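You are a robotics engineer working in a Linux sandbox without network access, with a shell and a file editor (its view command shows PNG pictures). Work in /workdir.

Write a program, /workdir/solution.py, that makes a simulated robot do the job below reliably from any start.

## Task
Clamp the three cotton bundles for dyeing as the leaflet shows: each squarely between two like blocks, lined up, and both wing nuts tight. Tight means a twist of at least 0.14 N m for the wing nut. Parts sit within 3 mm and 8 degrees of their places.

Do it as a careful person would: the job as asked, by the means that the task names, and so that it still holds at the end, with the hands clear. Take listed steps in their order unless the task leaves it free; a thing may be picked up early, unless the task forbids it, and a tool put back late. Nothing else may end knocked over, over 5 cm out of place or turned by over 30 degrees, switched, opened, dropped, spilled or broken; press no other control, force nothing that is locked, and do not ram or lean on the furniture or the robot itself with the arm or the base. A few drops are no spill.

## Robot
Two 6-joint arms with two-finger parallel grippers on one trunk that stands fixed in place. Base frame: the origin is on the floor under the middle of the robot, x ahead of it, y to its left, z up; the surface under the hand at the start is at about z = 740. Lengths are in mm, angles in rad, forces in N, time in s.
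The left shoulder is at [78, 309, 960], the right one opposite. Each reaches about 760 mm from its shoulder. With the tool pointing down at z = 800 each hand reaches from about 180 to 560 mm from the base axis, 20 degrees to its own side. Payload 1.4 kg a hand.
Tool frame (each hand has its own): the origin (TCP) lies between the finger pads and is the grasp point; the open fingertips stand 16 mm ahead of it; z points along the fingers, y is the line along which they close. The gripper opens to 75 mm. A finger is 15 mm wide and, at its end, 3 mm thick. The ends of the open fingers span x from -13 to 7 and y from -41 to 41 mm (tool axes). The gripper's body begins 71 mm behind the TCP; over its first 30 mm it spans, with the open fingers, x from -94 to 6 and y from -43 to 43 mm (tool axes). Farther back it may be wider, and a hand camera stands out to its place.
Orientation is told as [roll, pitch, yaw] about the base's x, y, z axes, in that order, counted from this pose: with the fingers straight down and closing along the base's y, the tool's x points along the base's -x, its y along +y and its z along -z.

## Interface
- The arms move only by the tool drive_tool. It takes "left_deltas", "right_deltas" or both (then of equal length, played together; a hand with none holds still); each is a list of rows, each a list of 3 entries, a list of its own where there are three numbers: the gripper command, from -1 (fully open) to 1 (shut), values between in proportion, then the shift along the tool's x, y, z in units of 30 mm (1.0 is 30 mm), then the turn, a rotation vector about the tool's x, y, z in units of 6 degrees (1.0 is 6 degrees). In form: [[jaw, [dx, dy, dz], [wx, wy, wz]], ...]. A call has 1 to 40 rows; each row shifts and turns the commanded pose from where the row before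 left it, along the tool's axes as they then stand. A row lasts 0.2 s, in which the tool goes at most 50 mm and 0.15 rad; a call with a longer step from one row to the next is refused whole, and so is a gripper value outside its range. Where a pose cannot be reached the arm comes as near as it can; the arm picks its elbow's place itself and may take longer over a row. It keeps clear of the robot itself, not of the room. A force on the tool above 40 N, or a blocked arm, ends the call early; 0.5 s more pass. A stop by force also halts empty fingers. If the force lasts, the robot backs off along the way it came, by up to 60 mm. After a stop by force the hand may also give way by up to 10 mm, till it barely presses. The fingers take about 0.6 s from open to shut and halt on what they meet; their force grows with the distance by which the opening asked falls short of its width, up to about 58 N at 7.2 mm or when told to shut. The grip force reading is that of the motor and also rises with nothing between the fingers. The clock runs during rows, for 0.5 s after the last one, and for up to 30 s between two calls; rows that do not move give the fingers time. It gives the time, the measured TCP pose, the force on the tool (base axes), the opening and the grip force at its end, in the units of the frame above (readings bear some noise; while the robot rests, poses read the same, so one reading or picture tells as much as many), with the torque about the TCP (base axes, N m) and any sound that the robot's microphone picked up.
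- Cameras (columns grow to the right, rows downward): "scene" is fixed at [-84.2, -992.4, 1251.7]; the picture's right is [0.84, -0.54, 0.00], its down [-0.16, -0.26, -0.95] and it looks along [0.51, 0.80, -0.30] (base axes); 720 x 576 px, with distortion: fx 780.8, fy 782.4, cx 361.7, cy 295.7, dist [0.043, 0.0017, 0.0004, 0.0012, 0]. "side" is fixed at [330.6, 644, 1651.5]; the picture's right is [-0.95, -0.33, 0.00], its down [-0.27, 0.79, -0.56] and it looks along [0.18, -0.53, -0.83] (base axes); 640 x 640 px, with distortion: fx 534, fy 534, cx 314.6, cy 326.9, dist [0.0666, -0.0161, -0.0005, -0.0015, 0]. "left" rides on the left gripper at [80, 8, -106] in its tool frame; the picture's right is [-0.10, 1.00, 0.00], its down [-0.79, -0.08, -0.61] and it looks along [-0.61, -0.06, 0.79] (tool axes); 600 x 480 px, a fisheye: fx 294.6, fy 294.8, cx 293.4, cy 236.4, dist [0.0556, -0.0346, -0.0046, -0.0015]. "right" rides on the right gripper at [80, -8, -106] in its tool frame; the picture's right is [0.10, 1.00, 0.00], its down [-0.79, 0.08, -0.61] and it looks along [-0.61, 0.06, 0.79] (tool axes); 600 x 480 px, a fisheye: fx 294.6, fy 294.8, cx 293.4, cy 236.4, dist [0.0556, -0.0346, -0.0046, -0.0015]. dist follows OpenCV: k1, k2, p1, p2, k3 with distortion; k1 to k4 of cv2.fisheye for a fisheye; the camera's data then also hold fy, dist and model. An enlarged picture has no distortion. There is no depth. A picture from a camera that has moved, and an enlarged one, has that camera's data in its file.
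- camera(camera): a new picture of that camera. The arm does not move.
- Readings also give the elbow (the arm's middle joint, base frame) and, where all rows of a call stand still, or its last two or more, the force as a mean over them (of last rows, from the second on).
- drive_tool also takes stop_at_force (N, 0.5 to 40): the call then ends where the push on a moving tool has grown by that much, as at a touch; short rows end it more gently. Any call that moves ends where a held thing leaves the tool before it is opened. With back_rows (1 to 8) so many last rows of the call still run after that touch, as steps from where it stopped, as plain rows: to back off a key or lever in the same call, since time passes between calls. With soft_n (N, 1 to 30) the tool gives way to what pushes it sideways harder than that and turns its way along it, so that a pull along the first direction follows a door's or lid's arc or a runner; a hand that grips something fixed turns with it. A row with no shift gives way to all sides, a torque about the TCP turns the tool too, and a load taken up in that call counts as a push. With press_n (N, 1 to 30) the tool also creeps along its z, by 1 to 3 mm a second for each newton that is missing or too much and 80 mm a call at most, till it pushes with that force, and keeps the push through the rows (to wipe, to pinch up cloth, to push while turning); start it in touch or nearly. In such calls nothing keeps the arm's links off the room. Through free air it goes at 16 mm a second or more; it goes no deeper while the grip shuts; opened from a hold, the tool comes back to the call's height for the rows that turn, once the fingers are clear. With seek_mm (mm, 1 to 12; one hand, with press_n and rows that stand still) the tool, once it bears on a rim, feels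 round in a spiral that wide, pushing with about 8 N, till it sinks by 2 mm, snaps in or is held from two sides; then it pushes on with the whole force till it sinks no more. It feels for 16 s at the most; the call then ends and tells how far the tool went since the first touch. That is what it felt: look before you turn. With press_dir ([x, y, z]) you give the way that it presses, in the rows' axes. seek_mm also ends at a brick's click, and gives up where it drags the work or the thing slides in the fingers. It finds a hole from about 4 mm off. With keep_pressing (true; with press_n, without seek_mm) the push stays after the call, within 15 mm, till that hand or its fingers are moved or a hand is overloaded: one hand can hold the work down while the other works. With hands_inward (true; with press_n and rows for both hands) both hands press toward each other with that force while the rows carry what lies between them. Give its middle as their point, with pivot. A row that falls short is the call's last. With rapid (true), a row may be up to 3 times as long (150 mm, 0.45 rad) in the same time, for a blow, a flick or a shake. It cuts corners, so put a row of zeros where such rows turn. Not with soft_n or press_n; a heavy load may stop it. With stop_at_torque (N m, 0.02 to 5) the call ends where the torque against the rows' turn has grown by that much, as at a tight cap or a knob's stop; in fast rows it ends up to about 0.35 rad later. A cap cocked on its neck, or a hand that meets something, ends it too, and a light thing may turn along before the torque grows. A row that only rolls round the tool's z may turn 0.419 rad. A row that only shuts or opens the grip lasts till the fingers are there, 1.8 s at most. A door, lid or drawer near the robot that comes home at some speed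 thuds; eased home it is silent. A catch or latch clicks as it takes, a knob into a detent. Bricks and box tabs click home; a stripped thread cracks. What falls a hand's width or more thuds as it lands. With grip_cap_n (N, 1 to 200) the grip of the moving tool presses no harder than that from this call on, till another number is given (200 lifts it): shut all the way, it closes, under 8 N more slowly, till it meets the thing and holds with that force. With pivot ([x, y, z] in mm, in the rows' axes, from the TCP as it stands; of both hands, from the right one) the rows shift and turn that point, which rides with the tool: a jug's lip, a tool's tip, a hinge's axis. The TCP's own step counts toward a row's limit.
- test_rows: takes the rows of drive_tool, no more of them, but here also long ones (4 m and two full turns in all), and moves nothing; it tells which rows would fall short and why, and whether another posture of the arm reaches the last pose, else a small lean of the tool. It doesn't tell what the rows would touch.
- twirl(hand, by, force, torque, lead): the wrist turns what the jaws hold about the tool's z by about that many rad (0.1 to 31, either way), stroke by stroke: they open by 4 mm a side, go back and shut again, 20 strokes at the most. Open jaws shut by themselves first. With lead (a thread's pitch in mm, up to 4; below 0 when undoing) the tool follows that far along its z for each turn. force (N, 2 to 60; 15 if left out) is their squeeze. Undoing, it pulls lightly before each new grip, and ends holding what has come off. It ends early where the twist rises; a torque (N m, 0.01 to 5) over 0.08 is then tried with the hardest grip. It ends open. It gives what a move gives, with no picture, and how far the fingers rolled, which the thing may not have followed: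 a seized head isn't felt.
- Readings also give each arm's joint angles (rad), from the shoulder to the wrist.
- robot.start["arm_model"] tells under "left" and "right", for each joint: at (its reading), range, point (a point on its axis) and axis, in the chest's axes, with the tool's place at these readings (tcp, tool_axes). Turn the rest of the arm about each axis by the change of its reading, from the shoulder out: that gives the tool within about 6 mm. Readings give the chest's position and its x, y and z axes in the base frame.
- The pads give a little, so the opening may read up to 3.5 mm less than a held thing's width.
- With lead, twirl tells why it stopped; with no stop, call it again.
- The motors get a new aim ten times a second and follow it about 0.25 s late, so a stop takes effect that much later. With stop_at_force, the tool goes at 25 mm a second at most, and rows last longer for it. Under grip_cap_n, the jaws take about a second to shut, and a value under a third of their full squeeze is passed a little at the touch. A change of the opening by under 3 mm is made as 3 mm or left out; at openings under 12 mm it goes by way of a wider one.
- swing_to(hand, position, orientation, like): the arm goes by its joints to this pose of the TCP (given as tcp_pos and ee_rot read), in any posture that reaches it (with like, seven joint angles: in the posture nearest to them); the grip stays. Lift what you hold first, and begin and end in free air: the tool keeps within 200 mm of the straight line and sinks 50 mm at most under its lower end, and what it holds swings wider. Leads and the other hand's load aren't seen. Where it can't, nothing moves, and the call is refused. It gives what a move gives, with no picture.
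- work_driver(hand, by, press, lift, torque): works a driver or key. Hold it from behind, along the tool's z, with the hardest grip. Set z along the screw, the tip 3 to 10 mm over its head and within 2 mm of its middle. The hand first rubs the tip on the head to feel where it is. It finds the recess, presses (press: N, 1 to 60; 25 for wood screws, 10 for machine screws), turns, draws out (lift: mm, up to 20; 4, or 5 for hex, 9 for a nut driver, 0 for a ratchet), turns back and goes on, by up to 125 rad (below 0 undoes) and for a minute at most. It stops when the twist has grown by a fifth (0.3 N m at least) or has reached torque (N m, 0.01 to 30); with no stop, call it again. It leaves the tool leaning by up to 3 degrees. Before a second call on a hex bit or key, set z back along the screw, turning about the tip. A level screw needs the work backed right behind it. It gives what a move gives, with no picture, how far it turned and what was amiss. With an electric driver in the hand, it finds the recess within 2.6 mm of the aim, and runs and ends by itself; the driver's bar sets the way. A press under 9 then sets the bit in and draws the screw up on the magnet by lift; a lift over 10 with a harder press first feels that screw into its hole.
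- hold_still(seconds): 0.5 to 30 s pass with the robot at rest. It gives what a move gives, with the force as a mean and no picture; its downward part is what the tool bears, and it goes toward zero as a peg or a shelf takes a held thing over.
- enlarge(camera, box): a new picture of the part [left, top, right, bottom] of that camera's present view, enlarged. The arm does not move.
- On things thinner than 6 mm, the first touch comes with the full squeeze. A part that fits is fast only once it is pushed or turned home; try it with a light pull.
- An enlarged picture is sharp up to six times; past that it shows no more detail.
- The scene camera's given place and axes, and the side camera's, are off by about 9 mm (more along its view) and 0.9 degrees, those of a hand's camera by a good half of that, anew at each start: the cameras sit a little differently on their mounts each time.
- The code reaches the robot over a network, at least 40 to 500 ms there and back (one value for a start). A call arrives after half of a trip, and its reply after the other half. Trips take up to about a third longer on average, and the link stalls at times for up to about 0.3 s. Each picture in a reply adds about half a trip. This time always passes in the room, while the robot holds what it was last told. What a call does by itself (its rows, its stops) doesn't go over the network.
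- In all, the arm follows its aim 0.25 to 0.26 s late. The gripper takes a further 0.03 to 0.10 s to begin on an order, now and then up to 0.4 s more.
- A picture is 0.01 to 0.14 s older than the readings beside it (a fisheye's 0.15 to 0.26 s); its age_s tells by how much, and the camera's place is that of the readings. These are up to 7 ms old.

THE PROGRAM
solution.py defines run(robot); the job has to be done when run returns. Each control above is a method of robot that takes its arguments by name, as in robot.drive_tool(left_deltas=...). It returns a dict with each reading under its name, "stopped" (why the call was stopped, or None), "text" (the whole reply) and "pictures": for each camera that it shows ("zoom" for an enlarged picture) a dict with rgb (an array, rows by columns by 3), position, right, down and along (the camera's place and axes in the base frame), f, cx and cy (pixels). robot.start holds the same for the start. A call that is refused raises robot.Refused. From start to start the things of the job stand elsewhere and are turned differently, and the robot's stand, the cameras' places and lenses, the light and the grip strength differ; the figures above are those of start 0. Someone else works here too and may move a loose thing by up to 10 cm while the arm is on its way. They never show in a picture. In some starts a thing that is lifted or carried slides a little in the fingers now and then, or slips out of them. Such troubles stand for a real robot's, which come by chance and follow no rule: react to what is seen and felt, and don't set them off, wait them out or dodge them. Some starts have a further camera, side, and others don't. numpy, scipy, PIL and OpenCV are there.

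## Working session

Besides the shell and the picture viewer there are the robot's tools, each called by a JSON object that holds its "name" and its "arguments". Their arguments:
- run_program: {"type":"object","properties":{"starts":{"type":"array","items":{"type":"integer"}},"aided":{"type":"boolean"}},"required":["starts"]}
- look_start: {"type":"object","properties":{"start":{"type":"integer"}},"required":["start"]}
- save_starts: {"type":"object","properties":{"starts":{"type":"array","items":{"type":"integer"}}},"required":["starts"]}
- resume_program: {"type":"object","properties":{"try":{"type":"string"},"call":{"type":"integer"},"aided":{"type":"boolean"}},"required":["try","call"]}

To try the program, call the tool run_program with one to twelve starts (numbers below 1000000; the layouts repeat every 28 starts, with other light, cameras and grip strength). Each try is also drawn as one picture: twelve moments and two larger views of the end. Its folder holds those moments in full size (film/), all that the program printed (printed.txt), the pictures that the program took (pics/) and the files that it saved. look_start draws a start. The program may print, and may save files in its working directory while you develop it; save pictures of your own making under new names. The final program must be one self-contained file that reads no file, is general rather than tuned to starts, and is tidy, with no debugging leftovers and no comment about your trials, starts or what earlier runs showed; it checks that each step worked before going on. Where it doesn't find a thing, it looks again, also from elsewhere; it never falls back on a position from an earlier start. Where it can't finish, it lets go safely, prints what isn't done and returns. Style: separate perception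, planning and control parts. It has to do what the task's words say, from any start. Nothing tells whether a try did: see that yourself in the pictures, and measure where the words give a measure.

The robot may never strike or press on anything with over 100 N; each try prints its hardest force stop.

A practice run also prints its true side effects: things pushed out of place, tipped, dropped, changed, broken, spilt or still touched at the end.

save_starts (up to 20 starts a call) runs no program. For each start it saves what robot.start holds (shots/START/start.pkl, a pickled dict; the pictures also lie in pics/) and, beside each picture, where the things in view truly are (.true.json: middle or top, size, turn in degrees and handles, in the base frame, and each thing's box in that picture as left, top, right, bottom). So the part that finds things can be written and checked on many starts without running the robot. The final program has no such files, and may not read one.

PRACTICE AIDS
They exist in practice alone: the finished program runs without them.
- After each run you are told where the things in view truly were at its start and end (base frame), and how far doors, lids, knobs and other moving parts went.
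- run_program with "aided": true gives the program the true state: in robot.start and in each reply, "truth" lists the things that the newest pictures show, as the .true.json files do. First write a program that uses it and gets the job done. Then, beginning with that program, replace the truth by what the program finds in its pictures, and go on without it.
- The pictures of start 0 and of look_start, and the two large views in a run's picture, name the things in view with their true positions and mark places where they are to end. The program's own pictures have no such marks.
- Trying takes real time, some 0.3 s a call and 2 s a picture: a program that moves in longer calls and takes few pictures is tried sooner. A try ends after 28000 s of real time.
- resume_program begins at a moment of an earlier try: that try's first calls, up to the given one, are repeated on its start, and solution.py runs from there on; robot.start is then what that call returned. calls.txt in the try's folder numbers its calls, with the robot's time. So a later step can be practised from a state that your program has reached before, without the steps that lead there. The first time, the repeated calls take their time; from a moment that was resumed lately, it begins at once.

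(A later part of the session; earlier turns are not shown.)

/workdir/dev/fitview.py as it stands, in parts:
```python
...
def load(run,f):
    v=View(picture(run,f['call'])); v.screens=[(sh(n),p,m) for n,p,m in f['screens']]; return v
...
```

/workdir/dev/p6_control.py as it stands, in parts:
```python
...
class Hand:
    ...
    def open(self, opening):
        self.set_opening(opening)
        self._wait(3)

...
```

```bash
cd /workdir/dev; cat p6_control.py; cat p3_arm.py
```

```text
# ======================================================================================
# Control
# ======================================================================================

FAST, SLOW, CREEP = 36.0, 12.0, 4.0      # millimetres in a row
ROW_TURN = 0.13
MOST_ROWS = 40
LEAST_ELBOW = 0.28                       # an arm that is straighter than this gets out of control


class Trouble(Exception):
    """A step went wrong, and has to be planned anew."""


def steps_between(start, end, speed):
    """The poses along a straight move, one for each row."""
    twist = twist_between(start, end)
    count = max(1, math.ceil(max(length(twist[:3]) / speed, length(twist[3:]) / ROW_TURN)))
    return [start @ twist_pose(twist * (k + 1) / count) for k in range(count)]


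class Hand:
    """Moves an arm's tool to true poses, and works its gripper."""

    def __init__(self, robot, planner, arm):
        self.robot, self.planner, self.arm = robot, planner, arm
        self.jaw = -1.0
        self.reply = robot.start

    def _send(self, twists, **options):
        rows = [[self.jaw, (twist[:3] / 30).tolist(), (twist[3:] / (6 * DEG)).tolist()] for twist in twists]
        try:
            self.reply = self.robot.drive_tool(**{self.arm.name + '_deltas': rows}, **options)
        except self.robot.Refused as refusal:
            raise Trouble(str(refusal)) from refusal
        self.arm.note(self.reply)

    def _wait(self, rows, **options):
        self._send(np.zeros((rows, 6)), **options)

    def drive(self, *legs, speed=FAST, rest=2, **options):
        """Go along each leg, a list of poses, with a pause between one leg and the next."""
        reads = [self.arm.read]
        for leg in legs:
            for read in map(self.arm.reading_for, leg):
                if self.arm.joints(read)[2] < LEAST_ELBOW:
                    raise Trouble('the arm is too short for that')
                reads += steps_between(reads[-1], read, speed)
            reads.append(reads[-1])
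        reads += reads[-1:] * (rest - 1)
        for first in range(0, len(reads) - 1, MOST_ROWS):
            batch = reads[first:first + MOST_ROWS + 1]
            self._send(map(twist_between, batch, batch[1:]), **options)
            if self.reply['stopped']:
                raise Trouble(self.reply['stopped'])
            if length((self.arm.read - batch[-1])[:3, 3]) > 18:
                raise Trouble('the arm did not get there')

    def _run_up(self, goal):
        """A pose from which the joints come to the goal always the same way, which takes up their play."""
        sideways = heading(self.arm.polar(goal[:3, 3])[0] + math.pi / 2)
        return pose(rotation((0, 0, 1 * DEG)) @ goal[:3, :3], goal[:3, 3] + 4 * sideways + (0, 0, 6))

    def travel(self, goal):
        """Go to a pose in free air, over the top of whatever stands between."""
        goal = self.planner.within_reach(self.arm, goal)
        run_up = self.planner.within_reach(self.arm, self._run_up(goal))
        step = twist_between(self.arm.pose, goal)
        near = length((goal - self.arm.pose)[:2, 3]) < 12 and length(step[3:]) < 0.2
        route = [] if near else self.planner.route(self.arm, run_up)
        self.drive(*[leg for leg in (route[:1], route[1:], [run_up], [goal]) if leg])

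    def rise(self, height, speed=SLOW):
        self.drive([self.planner.within_reach(self.arm, shift(z=height) @ self.arm.pose)], speed=speed)

    def touch_down(self, tool):
        """Come down to a pose, or to where the held part meets the table before that."""
        self.drive([shift(z=7) @ tool], speed=SLOW, rest=1)
        with contextlib.suppress(Trouble):
            self.drive([tool], speed=CREEP / 2, stop_at_force=12)

    def stir(self, tool, width):
        """Circle ever wider about a pose, so that a hole which rests on a stud finds it."""
        self.drive([shift(*(1 + (width - 1) * share) * heading(6 * math.pi * share)) @ tool
                    for share in np.linspace(0, 1, 34)] + [tool], speed=SLOW)

    def hook(self, tools):
        """Come down behind a part, go along the poses, and lift off; gives the pose reached."""
        self.drive(tools[:1], tools[1:], speed=SLOW)
        reached = self.arm.pose
        self.rise(LOOK_HEIGHT)
        return reached

    def drag(self, tools):
        """Go along the poses while pressing down lightly, make up for the lag, and lift off; gives the pose reached."""
        def pressing():
            return {'press_n': 5, 'press_dir': (-self.arm.pose[2, :3]).tolist()}

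        self.drive([shift(z=3) @ tools[0]], speed=SLOW, rest=1)
        self._wait(6, **pressing())
        for leg in (tools, tools[-1:]):
            sunk = shift(z=(self.arm.pose - leg[0])[2, 3])
            with contextlib.suppress(Trouble):
                self.drive([sunk @ tool for tool in leg], speed=2 * CREEP, **pressing())
        reached = self.arm.pose
        with contextlib.suppress(Trouble):
            self.rise(LOOK_HEIGHT)
        return reached

    def screw(self, hub, angle, advance, sideways=(0.0, 0.0)):
        """Turn a nut, given by its pose in the tool's frame, clockwise while it sinks and shifts sideways.

        Gives the angle turned, and the torque against it.  A sharp rise of the torque ends the turn.
        """
        start = self.arm.pose
        helix = self.planner.helix(start @ hub, angle, np.r_[sideways, -advance])
        guard = {'stop_at_torque': 0.15} if abs(angle) > 0.5 else {}
        with contextlib.suppress(Trouble):
            self.drive([place @ inverse(hub) for place in helix], rest=3, **guard)
        turned = wrap(tool_yaw(start) - tool_yaw(self.arm.pose) - angle / 2) + angle / 2
        return turned, self.reply[self.arm.name + '_wrist_torque'][2]

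    def set_opening(self, opening):
        """The fingers go to this opening during the next move."""
        self.jaw = 1 - 2 * opening / WIDEST_OPENING

    def open(self, opening):
        self.set_opening(opening)
        self._wait(3)

    def close(self, force):
        """Shut the fingers with this force; gives the width of what they hold."""
        self.jaw = 1.0
        self._wait(6, grip_cap_n=force)
        return self.arm.opening

    def feels(self, part):
        """Whether the fingers stand as far apart as the part is wide."""
        return abs(self.arm.opening - GRIPS[part.shape.name].width) < 6

    def parked(self):
        azimuth, radius = self.arm.polar(self.arm.pose[:3, 3])
        return azimuth * self.arm.side > 0 and self.arm.pose[2, 3] > TABLE_Z + 150

    def park(self):
        azimuth = 25 * DEG * self.arm.side
        self.travel(tool_pose(self.arm.point(azimuth, 280, 940), azimuth, PITCHES[0]))


# ======================================================================================
# Perception: one estimate of the arms' errors and the parts' places
# ======================================================================================

UNKNOWNS = 132


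class Estimate:
    """A Kalman filter over everything that the pictures tell about."""

    def __init__(self):
        self.covariance = np.zeros((UNKNOWNS, UNKNOWNS))
        self.unknowns = []

    def doubt(self, uncertain):
        return uncertain.slope @ self.covariance @ uncertain.slope.T + np.diag(np.square([0.1] * 3 + [0.001] * 3))

    def weigh(self, uncertain, fit):
        """The correction of all unknowns that a fit of this pose asks for, its gain, and its surprise."""
        doubt = self.doubt(uncertain)
        axes = np.kron(np.eye(2), uncertain.value[:3, :3].T @ fit.place[:3, :3])
        information = axes @ fit.information @ axes.T
        damping = np.linalg.inv(np.eye(6) + information @ doubt)
        force = damping @ (information @ twist_between(uncertain.value, fit.place) + axes @ fit.pull)
        spread = self.covariance @ uncertain.slope.T
        return spread @ force, spread @ damping @ information @ spread.T, math.sqrt(abs(force @ doubt @ force))

    def absorb(self, uncertain, fit):
        correction, gain, _ = self.weigh(uncertain, fit)
        self.covariance -= (gain + gain.T) / 2
        for unknown in self.unknowns:
            unknown.correct(correction[unknown.rows])


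class Uncertain:
    """A pose, and how a small twist of it depends on the estimate's unknowns."""

    def __init__(self, value, rows=slice(0, 0), slope=0.0):
        self.value = value
        self.slope = np.zeros((6, UNKNOWNS))
        self.slope[:, rows] = slope

    def __matmul__(self, other):
        slope = adjoint(inverse(other.value)) @ self.slope + other.slope
        return Uncertain(self.value @ other.value, slice(None), slope)

    def inverse(self):
        return Uncertain(inverse(self.value), slice(None), -adjoint(self.value) @ self.slope)


class Unknown:
    """A pose or a list of numbers in the estimate; a spread is a list of standard deviations."""

    def __init__(self, estimate, value, spread):
        first = estimate.unknowns[-1].rows.stop if estimate.unknowns else 0
        self.rows = slice(first, first + len(spread))
        self.covariance = estimate.covariance
        self.value = value
        self.loosen(spread)
        estimate.unknowns.append(self)

    def loosen(self, spread, kept=1.0):
        self.covariance[self.rows] *= kept
        self.covariance[:, self.rows] *= kept
        self.covariance[self.rows, self.rows] += np.diag(np.square(spread))

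    def reset(self, value, spread):
        self.value = value
        self.loosen(spread, kept=0.0)

    def correct(self, step):
        self.value = self.value + step if self.value.ndim == 1 else self.value @ twist_pose(step)

    def uncertain(self):
        return Uncertain(self.value, self.rows, np.eye(6))


def spread(sideways, up, tilt, yaw):
    """Standard deviations of a twist, from millimetres and degrees."""
    return np.array([sideways, sideways, up, tilt * DEG, tilt * DEG, yaw * DEG])


SHOULDER_OUT, UPPER_ARM, FOREARM, WRIST_LINK = 20.0, 264.0, 252.2, 74.0
WRIST_IN_TOOL = np.array([-44.0, 0.0, -166.3])
JOINT_RANGES = np.array([(-1.6, 1.6), (-1.2, 1.9), (0.36, 2.65), (-1.1, 1.70), (-1.35, 1.35), (-1.98, 1.98)])
EASY_ELBOW = 0.6                         # a straighter arm follows small corrections poorly
HAND_OUTPOSTS = [(80, 0, -106), (0, 25, -85), (0, -25, -85), (-70, 25, -85), (-70, -25, -85)]
PLATFORM_CORNER = (196, 450, 862)
ARM_ERRORS = np.r_[np.array([0.6, 1.0, 1.0, 4.0, 4.0, 6.0, 1.0, 1.0, 1.0, 0.25, 0.7, 0.25]) * DEG, 20, 20, 20]
DRIFT = spread(1.4, 1.0, 0.3, 0.25)


class Arm:
    """An arm's readings, and how its true pose differs from them.

    The joints are: azimuth, upper arm from upright, bend of elbow, bend of wrist, lean, roll.
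    The errors are an offset for each, six terms of sag and a shift of the whole arm; what they
    leave out is the drift, which holds only near the pose at which it was seen.
    """

    def __init__(self, name, estimate, reply):
        self.name = name
        self.side = 1 if name == 'left' else -1
        self.root = np.array([60.0, 300.0 * self.side, 960.0])
        self.errors = Unknown(estimate, np.zeros(len(ARM_ERRORS)), ARM_ERRORS)
        self.drift = Unknown(estimate, np.eye(4), DRIFT)
        self.mount = Unknown(estimate, np.eye(4), spread(4, 6, 0.5, 0.5))
        self.calibrated = False
        self.read = None
        self.note(reply)
        self.fisheye = View(reply['pictures'][name])
        self.lens = inverse(self.read) @ self.fisheye.pose
        usual = tool_pose(self.point(0.0, 420, 820), 0.0, 0.15)
        position_is_about_right = Fit(usual, 1.0, 1.0, np.diag([1 / 5 ** 2] * 3 + [0] * 3), np.zeros(6))
        estimate.absorb(self.uncertain(usual), position_is_about_right)

    def note(self, reply):
        turned = Rotation.from_euler('xyz', reply[self.name + '_ee_rot']).as_matrix()
        self.opening = reply[self.name + '_grip_width']
        self.note_pose(pose(turned @ FINGERS_DOWN, reply[self.name + '_tcp_pos']))

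    def note_pose(self, read):
        if self.read is not None:
            step = twist_between(self.read, read)
            kept = math.exp(-(length(step[:3]) + 150 * length(step[3:])) / 150)
            self.drift.value = blend(np.eye(4), self.drift.value, kept)
            self.drift.loosen(DRIFT * math.sqrt(1 - kept ** 2), kept)
        self.read = read

    def point(self, azimuth, radius, z):
        return np.r_[(self.root + radius * heading(azimuth))[:2], z]

    def polar(self, point):
        x, y = point[:2] - self.root[:2]
        return math.atan2(y, x), math.hypot(x, y)

    def joints(self, tool):
        """The joint angles for a pose; beyond the arm's length, those of the stretched arm."""
        x, y, z = apply(tool, WRIST_IN_TOOL) - self.root
        azimuth = math.atan2(y, x)
        local = rotation((0, 0, -azimuth)) @ tool[:3, :3]
        lean = math.asin(max(-1.0, min(1.0, local[1, 2])))
        slope = math.atan2(local[0, 2], local[2, 2]) % (2 * math.pi)
        roll = math.atan2(-local[1, 0], local[1, 1])
        out = math.hypot(x, y) - SHOULDER_OUT - WRIST_LINK * math.sin(slope)
        up = z - WRIST_LINK * math.cos(slope)
        cosine = (out * out + up * up - UPPER_ARM ** 2 - FOREARM ** 2) / (2 * UPPER_ARM * FOREARM)
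        elbow = math.acos(max(-1.0, min(1.0, cosine)))
        upper = math.atan2(out, up) - math.atan2(FOREARM * math.sin(elbow), UPPER_ARM + FOREARM * math.cos(elbow))
        return np.array([azimuth, upper, elbow, slope - upper - elbow, lean, roll])

    def forward(self, joints):
        azimuth, upper, elbow, wrist, lean, roll = joints
        slopes = np.cumsum([upper, elbow, wrist])
        links = np.array([UPPER_ARM, FOREARM, WRIST_LINK])
        centre = self.point(azimuth, SHOULDER_OUT + links @ np.sin(slopes), self.root[2] + links @ np.cos(slopes))
        turned = Rotation.from_euler('ZYX', (azimuth, slopes[2], -lean)).as_matrix() @ rotation((0, 0, -roll))
        return pose(turned, centre - turned @ WRIST_IN_TOOL)

    def skeleton(self, tool):
        """Points along the middle of the arm, from the shoulder to the palm and out to the camera."""
        azimuth, upper, elbow = self.joints(tool)[:3]
        knots = [self.point(azimuth, SHOULDER_OUT, self.root[2])]
        for link, slope in ((UPPER_ARM, upper), (FOREARM, upper + elbow)):
            knots.append(knots[-1] + link * (math.sin(slope) * heading(azimuth) + (0, 0, math.cos(slope))))
        knots += list(apply(tool, [WRIST_IN_TOOL, (-44, 0, -80), (60, 0, -106)]))
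        return np.vstack([np.linspace(a, b, 5) for a, b in zip(knots, knots[1:])])

    def true_pose(self, read, errors=None):
        errors = self.errors.value if errors is None else errors
        joints = self.joints(read)
        upper, forearm, hand = np.cumsum(joints[1:4])
        sag = errors[6:12] * np.sin([upper, forearm, hand, joints[5] + math.pi / 2, joints[4], joints[5]])
        bent = joints + errors[:6] + (0, sag[0], sag[1], sag[2] + sag[3], sag[4] + sag[5], 0)
        return shift(*errors[12:]) @ self.forward(bent) @ inverse(self.forward(joints)) @ read

    def reading_for(self, tool, rounds=3):
        """What the arm must read for the tool to truly stand at this pose."""
        read = tool
        for _ in range(rounds):
            read = read @ inverse(self.true_pose(read) @ self.drift.value) @ tool
        return read

    def joints_for(self, tool):
        """The joint angles at which the tool truly stands at this pose; a nearly straight arm needs more care."""
        joints = self.joints(self.reading_for(tool, rounds=1))
        return joints if joints[2] > EASY_ELBOW else self.joints(self.reading_for(tool))

    def slack(self, tool):
        """How far the joints stay inside their ranges at this pose; below zero it is out of reach."""
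        joints = self.joints_for(tool)
        return float(np.minimum(joints - JOINT_RANGES[:, 0], JOINT_RANGES[:, 1] - joints).min())

    def meets_body(self, tool):
        """Whether the camera or the hand would come too near the robot's platform or the arm's own foot."""
        outposts = apply(self.reading_for(tool, rounds=1), HAND_OUTPOSTS)
        return bool((np.abs(outposts) < PLATFORM_CORNER).all(1).any()) or self.polar(outposts[0])[1] < 105

    @property
    def pose(self):
        return self.true_pose(self.read) @ self.drift.value

    def uncertain(self, read=None):
        read = self.read if read is None else read
        tool = self.true_pose(read)
        slope = [twist_between(tool, self.true_pose(read, self.errors.value + 1e-4 * step)) / 1e-4
                 for step in np.eye(len(ARM_ERRORS))]
        return Uncertain(tool, self.errors.rows, np.transpose(slope)) @ self.drift.uncertain()

    def camera_in_tool(self):
        return Uncertain(self.lens) @ self.mount.uncertain()


ON_TABLE = spread(1000, 0.3, 0.3, 60)
NUDGED = spread(2.5, 0.3, 0.3, 4)
ASKEW = spread(8, 8, 10, 20)
IN_FINGERS = spread(2.5, 2.0, 3, 3)
BAR_IN_FINGERS = np.array([2.5, 0.2, 2.0, 0.3 * DEG, 3 * DEG, 0.15 * DEG])


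class Part:
    """A thing of the job.  Its holder is None for the table, else the base or an arm.

    A part that is settled in its place on the base serves as a mark of where the base is.
    """

    def __init__(self, shape, estimate):
        self.shape = shape
        self.local = Unknown(estimate, np.eye(4), ON_TABLE)
        self.holder = None
        self.found = self.settled = self.went_astray = False

    def put(self, holder, place, doubt):
        """From now on the part moves with this holder; `place` is its pose in the room."""
        self.holder, self.settled = holder, False
        self.local.reset(place if holder is None else inverse(holder.pose) @ place,
                         np.r_[doubt[:5], min(doubt[5], self.shape.symmetry / 4)])

    def lose(self):
        """Nothing is known any more of where the part is."""
        self.put(None, flat_on_table(self.pose), ON_TABLE)
        self.found, self.went_astray = False, True

    def play(self):
        """How the part may shift on its holder."""
        if self.holder is None:
            return NUDGED
        return BAR_IN_FINGERS if self.shape is BAR else IN_FINGERS

    @property
    def pose(self):
        return self.local.value if self.holder is None else self.holder.pose @ self.local.value

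    @property
    def position(self):
        return self.pose[:3, 3]

    def uncertain(self):
        return self.local.uncertain() if self.holder is None else self.holder.uncertain() @ self.local.uncertain()
```

```bash
cd /workdir/dev; cat build.py; cat tail.py; cat m_tight.py; ls ../runs/086_start314 | head -40; grep -n "^43[3-6]" ../runs/086_start314/calls.txt | cut -c1-400
```

```text
"""build.py [final] [main=FILE] [resume=STATE.pkl]"""
import glob,sys,base64,os
d=os.path.dirname(os.path.abspath(__file__)); a=dict((x.split('=')+[1])[:2] for x in sys.argv[1:])
s=''.join(open(f).read() for f in sorted(glob.glob(d+'/p[0-9]_*.py')))
import re
s=re.sub(r'\n{4,}','\n\n\n',s)
if 'final' in a:
    s=re.sub(r'(?m)^ +log\(.*\n','',s); assert not re.search(r'\b(_fmt|_abs|_err|log)\(',s.replace('math.log(',''))
if 'final' not in a:
    s+=open(d+'/tail.py').read()
    if 'resume' in a: s+='RESUME = %r\n'%base64.b64encode(open(a['resume'],'rb').read()).decode()
    if 'main' in a: s+=open(a['main']).read()+'\nMAIN = main\n'
compile(s,'solution.py','exec'); open(d+'/../solution.py','w').write(s); print(len(s.split('\n')),'lines')


# ---------------------------------------------------------------- development only
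import pickle as _pickle, time as _time, traceback as _tb
np.set_printoptions(precision=1, suppress=True, linewidth=200)
_LOG = open('log.txt', 'w'); _FITS = []; _TRUTHS = []; _TRACE = []; _ST = dict(call=0, truth=None, t=0)
def log(*a): print('[%d %.0fs]' % (_ST['call'], _ST['t']), *a, file=_LOG, flush=True)
def _fmt(t): return '(%.1f %.1f %.1f|%.1f %.1f %.1f)' % (*t[:3], *(t[3:] / DEG))
def _abs(p): return '(%.1f %.1f %.1f yaw %.1f tilt %.1f)' % (*p[:3, 3], yaw_of(p) / DEG, tilt_of(p) / DEG)
class _Proxy:
    def __init__(s, robot): s._r = robot; s.start = robot.start; s.Refused = robot.Refused
    def __getattr__(s, name):
        def call(**k):
            _ST['call'] += 1
            try: r = getattr(s._r, name)(**k)
            except Exception as e: log('REFUSED', name, e); raise
            if r.get('truth'): _ST['truth'] = r['truth']
            if 'time' in r: _ST['t'] = r['time']
            _TRACE.append((_ST['call'], name, {a: b for a, b in r.items() if a not in ('pictures', 'text')}, list(r.get('pictures', {})), {a: b for a, b in k.items() if 'deltas' not in a}))
            if name not in ('camera', 'enlarge'):
                h = 'left' if 'left_deltas' in k or k.get('hand') == 'left' else 'right'
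                o = {a: b for a, b in k.items() if 'deltas' not in a}
                log(name, h, len(k.get(h + '_deltas', [])), o or '', r.get(h + '_tcp_pos'), 'F', r.get(h + '_mean force') or r.get(h + '_force'), 'T', r.get(h + '_wrist_torque'), 'w', r.get(h + '_grip_width'), r.get(h + '_gripper_force'), 'J', ' '.join('%.2f' % x for x in r.get(h + '_joint angles') or r.get(h + '_joint_angles') or []), r['stopped'] or '',
                    *[l for l in r['text'].split('\n') if (':' not in l[:26] and 'joints allow' not in l) or 'sound' in l.lower() or 'heard' in l.lower()][:3])
            return r
        return call
def _true(part):
    T = _ST['truth']
    if not T: return None
    if isinstance(T, dict): T = T['things']
    c = [t for t in T if part.shape.name in t['name'].split()]
    if not c: return None
    t = min(c, key=lambda t: length(np.array(t['centre']) - part.position - (0, 0, part.shape.height / 2)))
    z = t['foot_top_z'][0] if not t.get('tilt') or part.shape is BASE else t['centre'][2] - part.shape.height / 2
    return level_pose(*(np.array(t['centre']) - 6.25 * ('triangle' in t['name']) * heading((t['yaw'] + 90) * DEG))[:2], z, t['yaw'] * DEG), t.get('tilt', 0)
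def _err(job, part):
    t = _true(part)
    if t is None: return ''
    d = part.position - t[0][:3, 3]; out = 'err %s %.1f' % (d, wrap(yaw_of(part.pose) - yaw_of(t[0]), part.shape.symmetry) / DEG)
    b = _true(job.base)
    if b is not None and part is not job.base and part.holder is not None:
        a = inverse(job.base.pose) @ part.pose; c = inverse(b[0]) @ t[0]
        out = 'onbase est %s true %s %s' % (_abs(a), _abs(c), t[1])
    return out
_match = match
def match(view, shape, expected, doubt):
    fit = _match(view, shape, expected, doubt)
    nm = lambda s: s.name if s.name != 'finger' else round(np.abs(s.corners[:, 1]).min() * 2)
    _FITS.append(dict(call=getattr(view, 'call', 0), shape=nm(shape), expected=expected, doubt=doubt, screens=[(nm(s), p, m) for s, p, m in view.screens], place=fit.place, support=fit.support, shown=fit.shown))
    return fit
def _wrap(cls, name, after):
    f = getattr(cls, name)
    def g(self, *a, **k):
        r = f(self, *a, **k); after(self, r, *a); return r
    setattr(cls, name, g)
_wrap(Scene, '_view', lambda s, v, *a: setattr(v, 'call', _ST['call']))
def _m(tag):
    def after(s, ok, view, part, *a):
        f = _FITS[-1]
        log(' ', tag, '#%d' % (len(_FITS) - 1), part.shape.name, s.parts.index(part), 'OK' if ok else 'FAIL', 'sup %.2f shown %.2f d %.0f' % (f['support'], f['shown'], length(f['place'][:3, 3])), _fmt(twist_between(f['expected'], f['place'])), _err(s, part) if ok else '')
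    return after
_wrap(Scene, 'measure', _m('measure')); _wrap(Scene, '_adopt', _m('adopt'))
_wrap(Scene, 'calibrate_camera', lambda s, ok, arm: log('calibrate', arm.calibrated, '%.2f' % max(f['support'] for f in _FITS[-7:]), _fmt(twist_between(np.eye(4), arm.mount.value))))
def _state(job):
    s = job.scene; H = [None, s.base] + s.arms
    return dict(cov=s.estimate.covariance.copy(), values=[u.value for u in s.estimate.unknowns], parts=[(H.index(p.holder), p.found) for p in s.parts], table=s.table_outline, depth=s.table_depth,
                arms=[(a.read, a.lens, a.opening, job.hands[a].jaw) for a in s.arms], slots=[s.parts.index(x.part) if x.part else None for x in getattr(job, 'slots', [])],
                lenses={a.name: {k: v for k, v in job.scene.robot.start['pictures'][a.name].items() if k != 'rgb'} for a in s.arms}, call=_ST['call'])
def _restore(job, st):
    s = job.scene; H = [None, s.base] + s.arms
    s.estimate.covariance[:] = st['cov']; s.table_outline = st['table']; s.table_depth = st.get('depth', 660)
    for u, v in zip(s.estimate.unknowns, st['values']): u.value = v
    for p, (h, f) in zip(s.parts, st['parts']): p.holder, p.found = H[h], f
    for a, (r, l, o, j) in zip(s.arms, st['arms']): a.read, a.lens, a.opening, job.hands[a].jaw = r, l, o, j
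    for x, i in zip(getattr(job, 'slots', []), st['slots']):
        x.part = None if i is None else s.parts[i]
        if x.part:
            x.part.settled = x.shape is not NUT
            if x.is_pocket: x.part.local.reset(x.shape.turned_like(x.place, x.part.local.value), SEATED)
def checkpoint(job, tag):
    _pickle.dump(_state(job), open('state_%04d.pkl' % _ST['call'], 'wb')); log('CHECKPOINT', tag)
def report(job):
    for a in job.scene.arms: log(a.name, 'errors', a.errors.value[:12] / DEG, a.errors.value[12:])
    for i, p in enumerate(job.scene.parts): log(i, p.shape.name, _abs(p.pose) if p.found else 'MISSING')
def _trace(name):
    if not hasattr(Job, name): return
    f = getattr(Job, name)
    def g(self, *a, **k):
        d = lambda x: '%s%d' % (x.shape.name, self.scene.parts.index(x)) if isinstance(x, Part) else getattr(x, 'label', None) or (x.arm.name if hasattr(x, 'arm') else '')
        if name in ('fit_bar', 'start_nut', 'tighten'): verdict(self, self.scene.robot, False)
        if name in CHECKPOINTS: checkpoint(self, name + ' ' + ' '.join(map(d, a)))
        else: log('>', name, *map(d, a))
        try: return f(self, *a, **k)
        except Trouble as e: log('TROUBLE in', name, e); raise
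    setattr(Job, name, g)
CHECKPOINTS = ['fill', 'slide_base', 'tighten', 'draw_in']
for _n in CHECKPOINTS + ['survey', 'review', 'supply', 'take', 'set_down', 'recover', 'bring', 'insert', 'start_nut', 'fit_bar']: _trace(_n)
def verdict(job, px, show=True):
    """True errors of the parts on the base, from the practice aid."""
    if not _ST['truth']: return
    T = px.camera(camera='scene').get('truth'); T = T['things'] if isinstance(T, dict) else T
    b = [t for t in T if 'base' in t['name'].split()][0]; B = level_pose(*b['centre'][:2], TABLE_Z, b['yaw'] * DEG)
    e = job.base.pose; dy = wrap(yaw_of(e) - yaw_of(B), math.pi)
    def centroid(t):
        c = np.array(t['centre'], float)
        return c - 6.25 * heading((t['yaw'] + 90) * DEG) if 'triangle' in t['name'] else c
    B = level_pose(*b['centre'][:2], TABLE_Z, yaw_of(e) - dy); out = []
    for s in job.slots:
        c = [(t, apply(inverse(B), centroid(t)) - s.place[:3, 3] - (0, 0, s.shape.height / 2)) for t in T if s.shape.name in t['name'].split()]
        if not c or s.part is None: continue
        t, d = min(c, key=lambda o: length(o[1]))
        out.append('%s(%.0f %.0f|%.0f)' % (s.shape.name[:2], d[0], d[1], wrap(t['yaw'] * DEG - yaw_of(B), s.shape.symmetry) / DEG if s.shape is not NUT else t['centre'][2]))
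        if show: log('true', s.label, d, 'est', _fmt(twist_between(s.shape.turned_like(s.place, s.part.local.value), s.part.local.value)))
    log('VERDICT', *out); _TRUTHS.append((_ST['call'], T)); _pickle.dump(_TRUTHS, open('truths.pkl', 'wb'))
    if show: print(*out)
RESUME = None; MAIN = None
def run(robot):
    px = _Proxy(robot); t0 = _time.process_time()
    if RESUME:
        st = _pickle.loads(__import__('base64').b64decode(RESUME)); _ST['call'] = st['call']
        px.start = dict(robot.start, pictures={k: dict(v, rgb=np.zeros((480, 600, 3))) for k, v in st['lenses'].items()})
    job = Job(px)
    if RESUME: _restore(job, st)
    try: MAIN(job) if MAIN else job.run()
    except Exception: log(_tb.format_exc()); print(_tb.format_exc().strip().split("\n")[-1])
    report(job); checkpoint(job, 'end')
    try: verdict(job, px)
    except Exception: log(_tb.format_exc())
    _pickle.dump(_FITS, open('fits.pkl', 'wb')); _pickle.dump(_TRACE, open('trace.pkl', 'wb'))
    print('calls', _ST['call'], 'sim', _ST['t'], 'cpu %.0f' % (_time.process_time() - t0), 'missing', [p.shape.name for p in job.scene.parts if not p.found])
def main(job):
    job.slots[-2].tight = True
    job.persist(job.tighten, job.slots[-1]); job.persist(job.check_bundles); job.stand_back()
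calls.txt
film
film.png
fits.pkl
log.txt
pics
printed.txt
solution.py
state_0020.pkl
state_0040.pkl
state_0069.pkl
state_0089.pkl
state_0111.pkl
state_0124.pkl
state_0144.pkl
state_0157.pkl
state_0177.pkl
state_0199.pkl
state_0240.pkl
state_0262.pkl
state_0299.pkl
state_0351.pkl
state_0386.pkl
state_0400.pkl
state_0456.pkl
state_0511.pkl
state_0605.pkl
state_0771.pkl
trace.pkl
truths.pkl
433:433 736.8 s enlarge
434:434 739.1 s drive_tool
435:435 741.6 s drive_tool
436:436 748.4 s drive_tool
```

```bash
cd /workdir; grep -h "pressed" runs/08[2-6]_*/log.txt runs/07[0-9]_*/log.txt 2>/dev/null | awk '{print $6, $NF}' | tr -d ')' | awk '{printf "%s/%s  ", $1, $2} END {print ""}'; grep -c pressed runs/08[26]_*/log.txt | tr '\n' ' '
```

```text
-4.0/1.1  -5.3/1.2  -5.8/0.6  -5.1/1.2  -4.5/1.2  -5.1/0.4  -5.8/0.0  -5.1/0.3  -4.9/1.2  -5.8/1.7  -5.5/0.8  -6.0/0.2  -5.4/0.7  -6.1/1.1  -5.8/0.3  -5.1/0.8  -5.2/0.4  -6.4/0.8  -5.8/0.4  -5.6/1.1  -5.5/0.0  -0.6/1.3  -5.8/0.0  -5.2/0.9  -5.2/0.8  -5.5/0.5  -1.1/2.0  -5.0/0.6  -5.1/0.5  -6.0/0.3  -1.6/0.9  -5.2/1.1  -5.6/1.0  -4.4/0.2  -5.2/0.8  -5.9/1.0  -4.8/1.3  -4.5/0.8  -5.0/0.5  -4.5/0.8  -6.2/0.5  -5.6/0.9  -4.6/1.0  -5.8/0.3  -5.3/0.6  -5.6/0.6  -5.3/1.2  -5.7/0.5  -4.5/0.0  -5.7/0.0  -5.7/1.2  -6.3/0.6  -4.8/0.0  
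runs/082_start293/log.txt:2 runs/082_start302/log.txt:0 runs/082_start303/log.txt:2 runs/082_start304/log.txt:2 runs/082_start305/log.txt:2 runs/082_start306/log.txt:2 runs/082_start307/log.txt:2 runs/082_start308/log.txt:2 runs/082_start309/log.txt:2 runs/082_start310/log.txt:2 runs/082_start311/log.txt:2 runs/082_start312/log.txt:3 runs/086_start313/log.txt:2 runs/086_start314/log.txt:3 runs/086_start315/log.txt:2 runs/086_start316/log.txt:3 runs/086_start317/log.txt:2 runs/086_start318/log.txt:2 runs/086_start319/log.txt:2 runs/086_start320/log.txt:2 runs/086_start321/log.txt:2 runs/086_start322/log.txt:2 runs/086_start323/log.txt:2 runs/086_start324/log.txt:2 
```

```bash
cd /workdir; for r in 082_start312 086_start316; do n=$(grep -n "pressed" runs/$r/log.txt | awk -F: '$0 ~ /\-(0\.6|1\.6) yaw/ {print $1}'); sed -n "$((n-13)),$((n+10))p" runs/$r/log.txt | grep -v "measure #[0-9]* \(bar\|base\)" | cut -c1-230; echo; done; grep -h "pressed" runs/0[3-8][0-9]_*/log.txt | wc -l;  grep -H "pressed" runs/0[3-8][0-9]_*/log.txt | awk '{z=$6; g=$NF; if (z+g>-2) print}' | cut -c1-150
```

```text
[493 776s]   measure #877 nut 12 OK sup 0.86 shown 0.87 d 158 (0.0 -0.0 -0.0|-0.0 -0.0 -0.0) onbase est (131.1 0.1 101.3 yaw -51.8 tilt 0.0) true (131.2 1.1 102.0 yaw 128.0 tilt 0.0) 0
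[493 776s]   line_up (0.6 0.9 1.8|0.0 0.0 -0.2)
[494 779s] drive_tool right 7  [434.8, 46.7, 853.4] F [-2.21, -2.03, -0.45] T [-0.04, 0.02, 0.03] w 34.4 53.4 J 0.74 1.01 0.00 0.81 1.27 1.29 -1.59 
[495 782s] drive_tool right 12 {'stop_at_torque': 0.15} [432.3, 43.2, 852.7] F [2.4, 1.77, 2.47] T [0.02, -0.02, -0.01] w 34.4 53.0 J 0.74 0.91 0.00 1.00 0.96 1.44 -0.53 
[496 785s] drive_tool right 11 {'stop_at_torque': 0.15} [429.4, 43.6, 852.2] F [-1.45, -2.06, 5.36] T [-0.05, 0.03, 0.05] w 34.4 53.3 J 0.74 0.92 0.00 0.98 0.97 1.64 0.32 
[497 788s] drive_tool right 14 {'stop_at_torque': 0.15} [427.8, 46.2, 851.7] F [0.43, 0.39, 6.08] T [-0.06, 0.03, 0.02] w 34.4 52.7 J 0.74 1.05 0.00 0.74 1.33 1.79 1.55 
[499 788s]   measure #882 nut 12 OK sup 0.86 shown 0.87 d 157 (0.0 0.3 0.3|0.0 0.0 -0.2) onbase est (131.6 2.4 86.9 yaw 128.2 tilt 0.2) true (131.3 2.1 87.0 yaw -52.0 tilt 0.0) 0
[499 788s]   pressed (131.6 2.4 -0.6 yaw 128.2 tilt 0.2) give 1.3
[500 797s] drive_tool right 30 {'stop_at_torque': 0.15} [434.5, 46.1, 852.1] F [0.73, 1.18, 5.34] T [-0.03, 0.08, -0.02] w 34.4 53.2 J 0.73 1.01 0.00 0.82 1.26 1.27 -1.57 
[501 799s] drive_tool right 9  [435.7, 45.9, 872.4] F [-0.85, -0.73, -0.77] T [0.03, 0.01, 0.0] w 34.4 52.7 J 0.73 1.02 0.00 0.71 1.35 1.28 -1.58 
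[502 800s] drive_tool right 5  [432.9, 43.4, 881.3] F [2.06, 2.1, 0.01] T [0.03, 0.0, -0.04] w 34.4 53.0 J 0.74 1.02 0.00 0.68 1.41 1.29 -1.61 
[504 800s]   measure #887 nut 12 OK sup 0.88 shown 0.87 d 158 (-0.1 -0.0 -0.2|0.1 -0.0 0.1) onbase est (130.9 0.1 116.6 yaw -50.3 tilt 0.8) true (131.2 0.1 117.0 yaw 129.0 tilt 0.0) 0
[504 800s]   line_up (0.5 0.7 -0.9|0.4 -0.7 0.9)
[505 803s] drive_tool right 5  [434.2, 45.6, 867.3] F [-1.81, -1.51, -0.28] T [0.01, 0.0, 0.06] w 34.4 53.4 J 0.74 1.00 0.00 0.78 1.31 1.28 -1.60 

[482 841s]   measure #743 nut 11 OK sup 0.85 shown 0.87 d 142 (0.0 0.2 0.2|0.1 0.1 -0.4) onbase est (-129.6 0.2 99.4 yaw -111.9 tilt 0.1) true (-130.1 0.5 99.0 yaw 69.0 tilt 0.0) 0
[482 841s]   line_up (-0.3 0.3 -0.1|-0.1 -0.0 -0.1)
[483 844s] drive_tool left 6  [331.8, 170.2, 847.2] F [0.09, 0.25, 0.72] T [0.02, 0.06, -0.03] w 34.5 58.4 J 0.54 0.28 0.00 2.04 0.90 2.00 1.67 
[484 847s] drive_tool left 12 {'stop_at_torque': 0.15} [331.7, 174.9, 845.7] F [1.2, -0.7, -0.34] T [0.03, 0.0, -0.05] w 34.5 58.9 J 0.49 0.09 0.00 2.30 0.42 1.81 0.52 
[485 850s] drive_tool left 11 {'stop_at_torque': 0.15} [334.4, 178.6, 843.5] F [-2.75, 0.04, 1.71] T [0.14, -0.05, 0.03] w 34.5 58.5 J 0.39 0.07 0.00 2.33 0.36 1.42 -0.38 
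[486 854s] drive_tool left 14 {'stop_at_torque': 0.15} [338.4, 177.2, 843.7] F [-2.0, 0.7, 2.85] T [0.0, -0.1, 0.03] w 34.5 59.4 J 0.33 0.28 0.00 2.05 0.87 1.16 -1.71 
[488 854s]   measure #750 nut 11 OK sup 0.83 shown 0.87 d 141 (-0.0 0.8 0.4|0.4 0.3 0.6) onbase est (-131.5 -20.8 86.3 yaw 68.6 tilt 1.0) true (-130.1 0.5 82.0 yaw -111.0 tilt 0.0) 0
[488 854s]   pressed (-132.0 -19.9 -1.6 yaw 68.1 tilt 0.7) give 0.9
[489 864s] drive_tool left 30 {'stop_at_torque': 0.15} [331.6, 170.3, 844.5] F [-1.39, 1.15, 4.67] T [0.01, -0.05, 0.0] w 34.5 58.7 J 0.54 0.29 0.00 2.04 0.89 2.00 1.66 
[490 867s] drive_tool left 9  [330.5, 170.4, 867.7] F [0.03, 0.02, -1.06] T [0.03, -0.01, -0.01] w 34.5 59.1 J 0.54 0.25 0.00 2.00 0.98 1.99 1.66 
[491 870s] drive_tool left 9  [349.5, 168.2, 879.2] F [0.16, -0.03, 0.25] T [0.04, -0.02, 0.0] w 34.5 58.7 J 0.51 0.29 0.00 1.88 1.04 1.98 1.65 
[493 870s]   measure #758 nut 11 OK sup 0.85 shown 0.87 d 141 (0.1 0.4 0.2|0.3 -0.5 -0.1) onbase est (-126.6 16.5 117.9 yaw -111.2 tilt 1.2) true (-127.7 18.6 116.3 yaw 70.0 tilt 0.0) 1
[493 870s]   line_up (-16.8 -3.3 -0.0|1.3 -0.4 0.3)
[494 874s] drive_tool left 9  [332.2, 170.9, 878.7] F [0.75, -0.27, 0.28] T [0.0, -0.03, -0.01] w 34.5 58.6 J 0.54 0.24 0.00 1.96 1.03 2.00 1.68 

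263
runs/031_start5/log.txt:[626 1314s]   nut pressed hand 16.9 [-0.3, -0.2, 14.0] [0.19, -0.02, 0.19] 34.7 [65.0, -74.0, 21.0] 01, 1.0]]
runs/039_start32/log.txt:[410 711s]   pressed (133.0 2.1 -1.3 yaw 126.8 tilt 1.4) give 0.6
runs/043_start47/log.txt:[360 603s]   pressed (-130.7 -2.2 -0.1 yaw -4.8 tilt 0.4) give 1.2
runs/047_start57/log.txt:[478 882s]   pressed (-129.6 -1.1 -1.0 yaw -70.2 tilt 1.0) give 1.8
runs/059_start131/log.txt:[459 824s]   pressed (125.1 -0.1 -0.4 yaw 118.9 tilt 1.3) give 1.8
runs/082_start312/log.txt:[499 788s]   pressed (131.6 2.4 -0.6 yaw 128.2 tilt 0.2) give 1.3
runs/086_start314/log.txt:[433 736s]   pressed (131.3 0.3 -1.1 yaw -71.6 tilt 1.4) give 2.0
runs/086_start316/log.txt:[488 854s]   pressed (-132.0 -19.9 -1.6 yaw 68.1 tilt 0.7) give 0.9
```

```bash
cd /workdir/dev; python - <<'E'
import pickle
T=pickle.load(open('../runs/086_start314/trace.pkl','rb'))
for c,n,r,p,k in T:
    if c in (431,434,435,436): print(c,n,r['stopped'],r['left_tcp_pos'],r['left_ee_rot'],r.get('left_mean force'),r['left_force'],r['left_wrist_torque'], r.get('sound'))
E
sed -n '/def helix/,/^    def [a-z_]*(self/p' p5_plan.py; sed -n '/def stroke_room/,/def turning/p' p5_plan.py; grep -n "NUT\b\|STUD" p1_shapes.py | head -30
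```

```text
431 drive_tool None [508.5, 360.5, 844.8] [0.055, -0.068, -1.414] [0.56, -0.05, 8.37] [0.1, -0.1, 9.1] [-0.06, 0.02, 0.02] None
434 drive_tool stopped in row 6 (left hand): the torque grew by the amount asked; the commanded pose is now the measured one [509.3, 357.9, 840.6] [0.023, -0.112, -1.004] None [2.0, -2.1, 3.1] [0.13, -0.19, 0.03] None
435 drive_tool None [510.3, 357.3, 861.4] [0.025, -0.112, -1.004] [-0.41, -0.36, -4.96] [0.3, 0.2, -4.3] [0.14, -0.16, 0.0] None
436 drive_tool None [509.5, 359.8, 882.3] [-0.047, -0.046, 1.738] [-1.43, -0.02, -0.02] [-1.1, -0.2, 1.1] [0.01, -0.04, 0.01] None
    def helix(self, start, angle, step):
        """The poses by which a nut, kept square to the base, turns clockwise from a pose and shifts by a step."""
        base = self.scene.base.pose
        yaw = yaw_of(inverse(base) @ start)
        return [pose(base[:3, :3] @ rotation((0, 0, yaw - share * angle)), start[:3, 3] + share * step)
                for share in np.linspace(0, 1, 2 + int(abs(angle) / 0.12))[1:]]

    def stroke_strain(self, arm, nut, place, grasp):
    def stroke_room(arm, tool):
        """How far the hand may still turn clockwise."""
        return wrap(tool_yaw(tool) - arm.polar(tool[:3, 3])[0]) + STROKE_END

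    def stroke_start(self, arm, place, grasp):
        """The tool's pose at which it grips a nut for the longest stroke."""
        tools = [place @ like @ grasp for like in NUT.likenesses()]
        return min(tools, key=lambda tool: abs(self.stroke_room(arm, tool) - STROKE_END - 15 * DEG))

    def helix(self, start, angle, step):
        """The poses by which a nut, kept square to the base, turns clockwise from a pose and shifts by a step."""
        base = self.scene.base.pose
        yaw = yaw_of(inverse(base) @ start)
        return [pose(base[:3, :3] @ rotation((0, 0, yaw - share * angle)), start[:3, 3] + share * step)
                for share in np.linspace(0, 1, 2 + int(abs(angle) / 0.12))[1:]]

    def stroke_strain(self, arm, nut, place, grasp):
        """The strain of turning a nut at this place through whole strokes."""
        middle = arm.polar(place[:3, 3])[0] - tool_yaw(place @ grasp)
        return max(self.strain(arm, place @ turn(z=middle + angle) @ grasp, GRIPS['nut'].release, nut)
                   for angle in (-STROKE_END, 0, STROKE_END))

    def turning(self, nut):
129:BOARD_TOP, POCKET_FLOOR, STUD_TOP = 16.0, 12.0, 87.5
130:STUDS = (-130.0, 130.0)
138:    shank = prism(circle(2.85, (x, 0), 20), BAR_TOP, STUD_TOP - 1.8, 1.2)
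140:    tip = loft(circle(2.85, (x, 0), 20), STUD_TOP - 1.8, circle(1.95, (x, 0), 20), STUD_TOP)
141:    tip.keep_edges(tip.points[:, 2] > STUD_TOP - 1.5)
147:    [prism(rectangle(300, 72), 1, BOARD_TOP, 4)] + stud_end(STUDS[0]) + stud_end(STUDS[1]),
151:    rods=[(x, 0, BOARD_TOP, BAR_TOP, 2.9) for x in STUDS])
157:            [rim(circle(3.7, (x, 0), 20), 12) for x in STUDS])
158:NUT = Shape(
```

```bash
cd /workdir; sed -n '/^\[486 /,/^\[489 /p' runs/086_start316/log.txt | cut -c1-220; sed -n '/def measure_clamp(/,/def measure_clamped/p' dev/p4_scene.py; cat dev/ed.py
```

```text
[486 854s] drive_tool left 14 {'stop_at_torque': 0.15} [338.4, 177.2, 843.7] F [-2.0, 0.7, 2.85] T [0.0, -0.1, 0.03] w 34.5 59.4 J 0.33 0.28 0.00 2.05 0.87 1.16 -1.71 
[487 854s]   measure #746 bar 9 OK sup 0.59 shown 0.49 d 262 (-3.4 -17.4 -6.5|1.0 -0.2 -0.0) onbase est (-0.1 -0.1 64.0 yaw 179.9 tilt 0.3) true (-1.0 1.0 64.0 yaw 180.0 tilt 0.0) 0
[487 854s]   measure #747 base 10 FAIL sup 0.21 shown 0.35 d 293 (0.6 -0.6 -1.6|0.1 0.3 -0.1) 
[488 854s]   measure #750 nut 11 OK sup 0.83 shown 0.87 d 141 (-0.0 0.8 0.4|0.4 0.3 0.6) onbase est (-131.5 -20.8 86.3 yaw 68.6 tilt 1.0) true (-130.1 0.5 82.0 yaw -111.0 tilt 0.0) 0
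[488 854s]   measure #751 bar 9 OK sup 0.55 shown 0.30 d 260 (-0.1 0.3 -1.8|0.1 -1.0 0.4) onbase est (-0.1 -0.1 64.0 yaw 179.9 tilt 0.3) true (-1.0 1.0 64.0 yaw 180.0 tilt 0.0) 0
[488 854s]   measure #752 base 10 FAIL sup 0.08 shown 0.12 d 292 (0.1 -0.1 -0.1|-0.2 -0.0 -0.1) 
[488 854s]   pressed (-132.0 -19.9 -1.6 yaw 68.1 tilt 0.7) give 0.9
[489 864s] drive_tool left 30 {'stop_at_torque': 0.15} [331.6, 170.3, 844.5] F [-1.39, 1.15, 4.67] T [0.01, -0.05, 0.0] w 34.5 58.7 J 0.54 0.29 0.00 2.04 0.89 2.00 1.66 
    def measure_clamp(self, arm):
        """Measure the base and the bar on it in a wide view."""
        view = self.wide_view(arm)
        return any([self.measure(view, part) for part in (self.bar, self.base)])

    def _stud_view(self, arm, nut):
        """An enlarged picture of a nut and the bar under it."""
        x = math.copysign(STUDS[1], apply(inverse(self.base.pose), nut.position)[0])
        about = apply(self.base.pose, [(x + a, b, BAR_TOP) for a in (-22, 22) for b in (-22, 22)])
        return self.close_view(arm, np.vstack([about, apply(nut.pose, NUT.corners)]), 4)

    def measure_stud(self, arm, nut):
        """Measure a nut, and the bar and the stud under it, beginning with the one that shows best."""
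        view = self._stud_view(arm, nut)
        parts = sorted((self.bar, nut), key=lambda part: -self._fit(view, part).support) + [self.base]
        return all([self.measure(view, part) for part in parts][:2])

    def find_on_stud(self, arm, nut):
        """Search for a nut on its stud, at any height and however it is turned."""
        def support(guess):
            nut.local.reset(guess, spread(0.2, 2, 0.5, 10))
            return self._fit(view, nut).support

        view, x = self._stud_view(arm, nut), math.copysign(STUDS[1], nut.local.value[0, 3])
        self.measure(view, self.bar)
        support(max((level_pose(x, 0, BAR_TOP + z, yaw * DEG) for z in (1, 5) for yaw in range(0, 180, 15)),
                    key=support))
        return self.measure(view, nut)

    def measure_clamped(self, arm, part):
def sub(f,a,b,n=1):
    s=open(f).read(); assert s.count(a)>=1,(f,a[:60]); assert n==0 or s.count(a)==n,(f,a[:60],s.count(a)); open(f,'w').write(s.replace(a,b))
def between(f,a,b,new):
    s=open(f).read(); i=s.index(a); j=s.index(b,i) if b else len(s); open(f,'w').write(s[:i]+new+s[j:])
```

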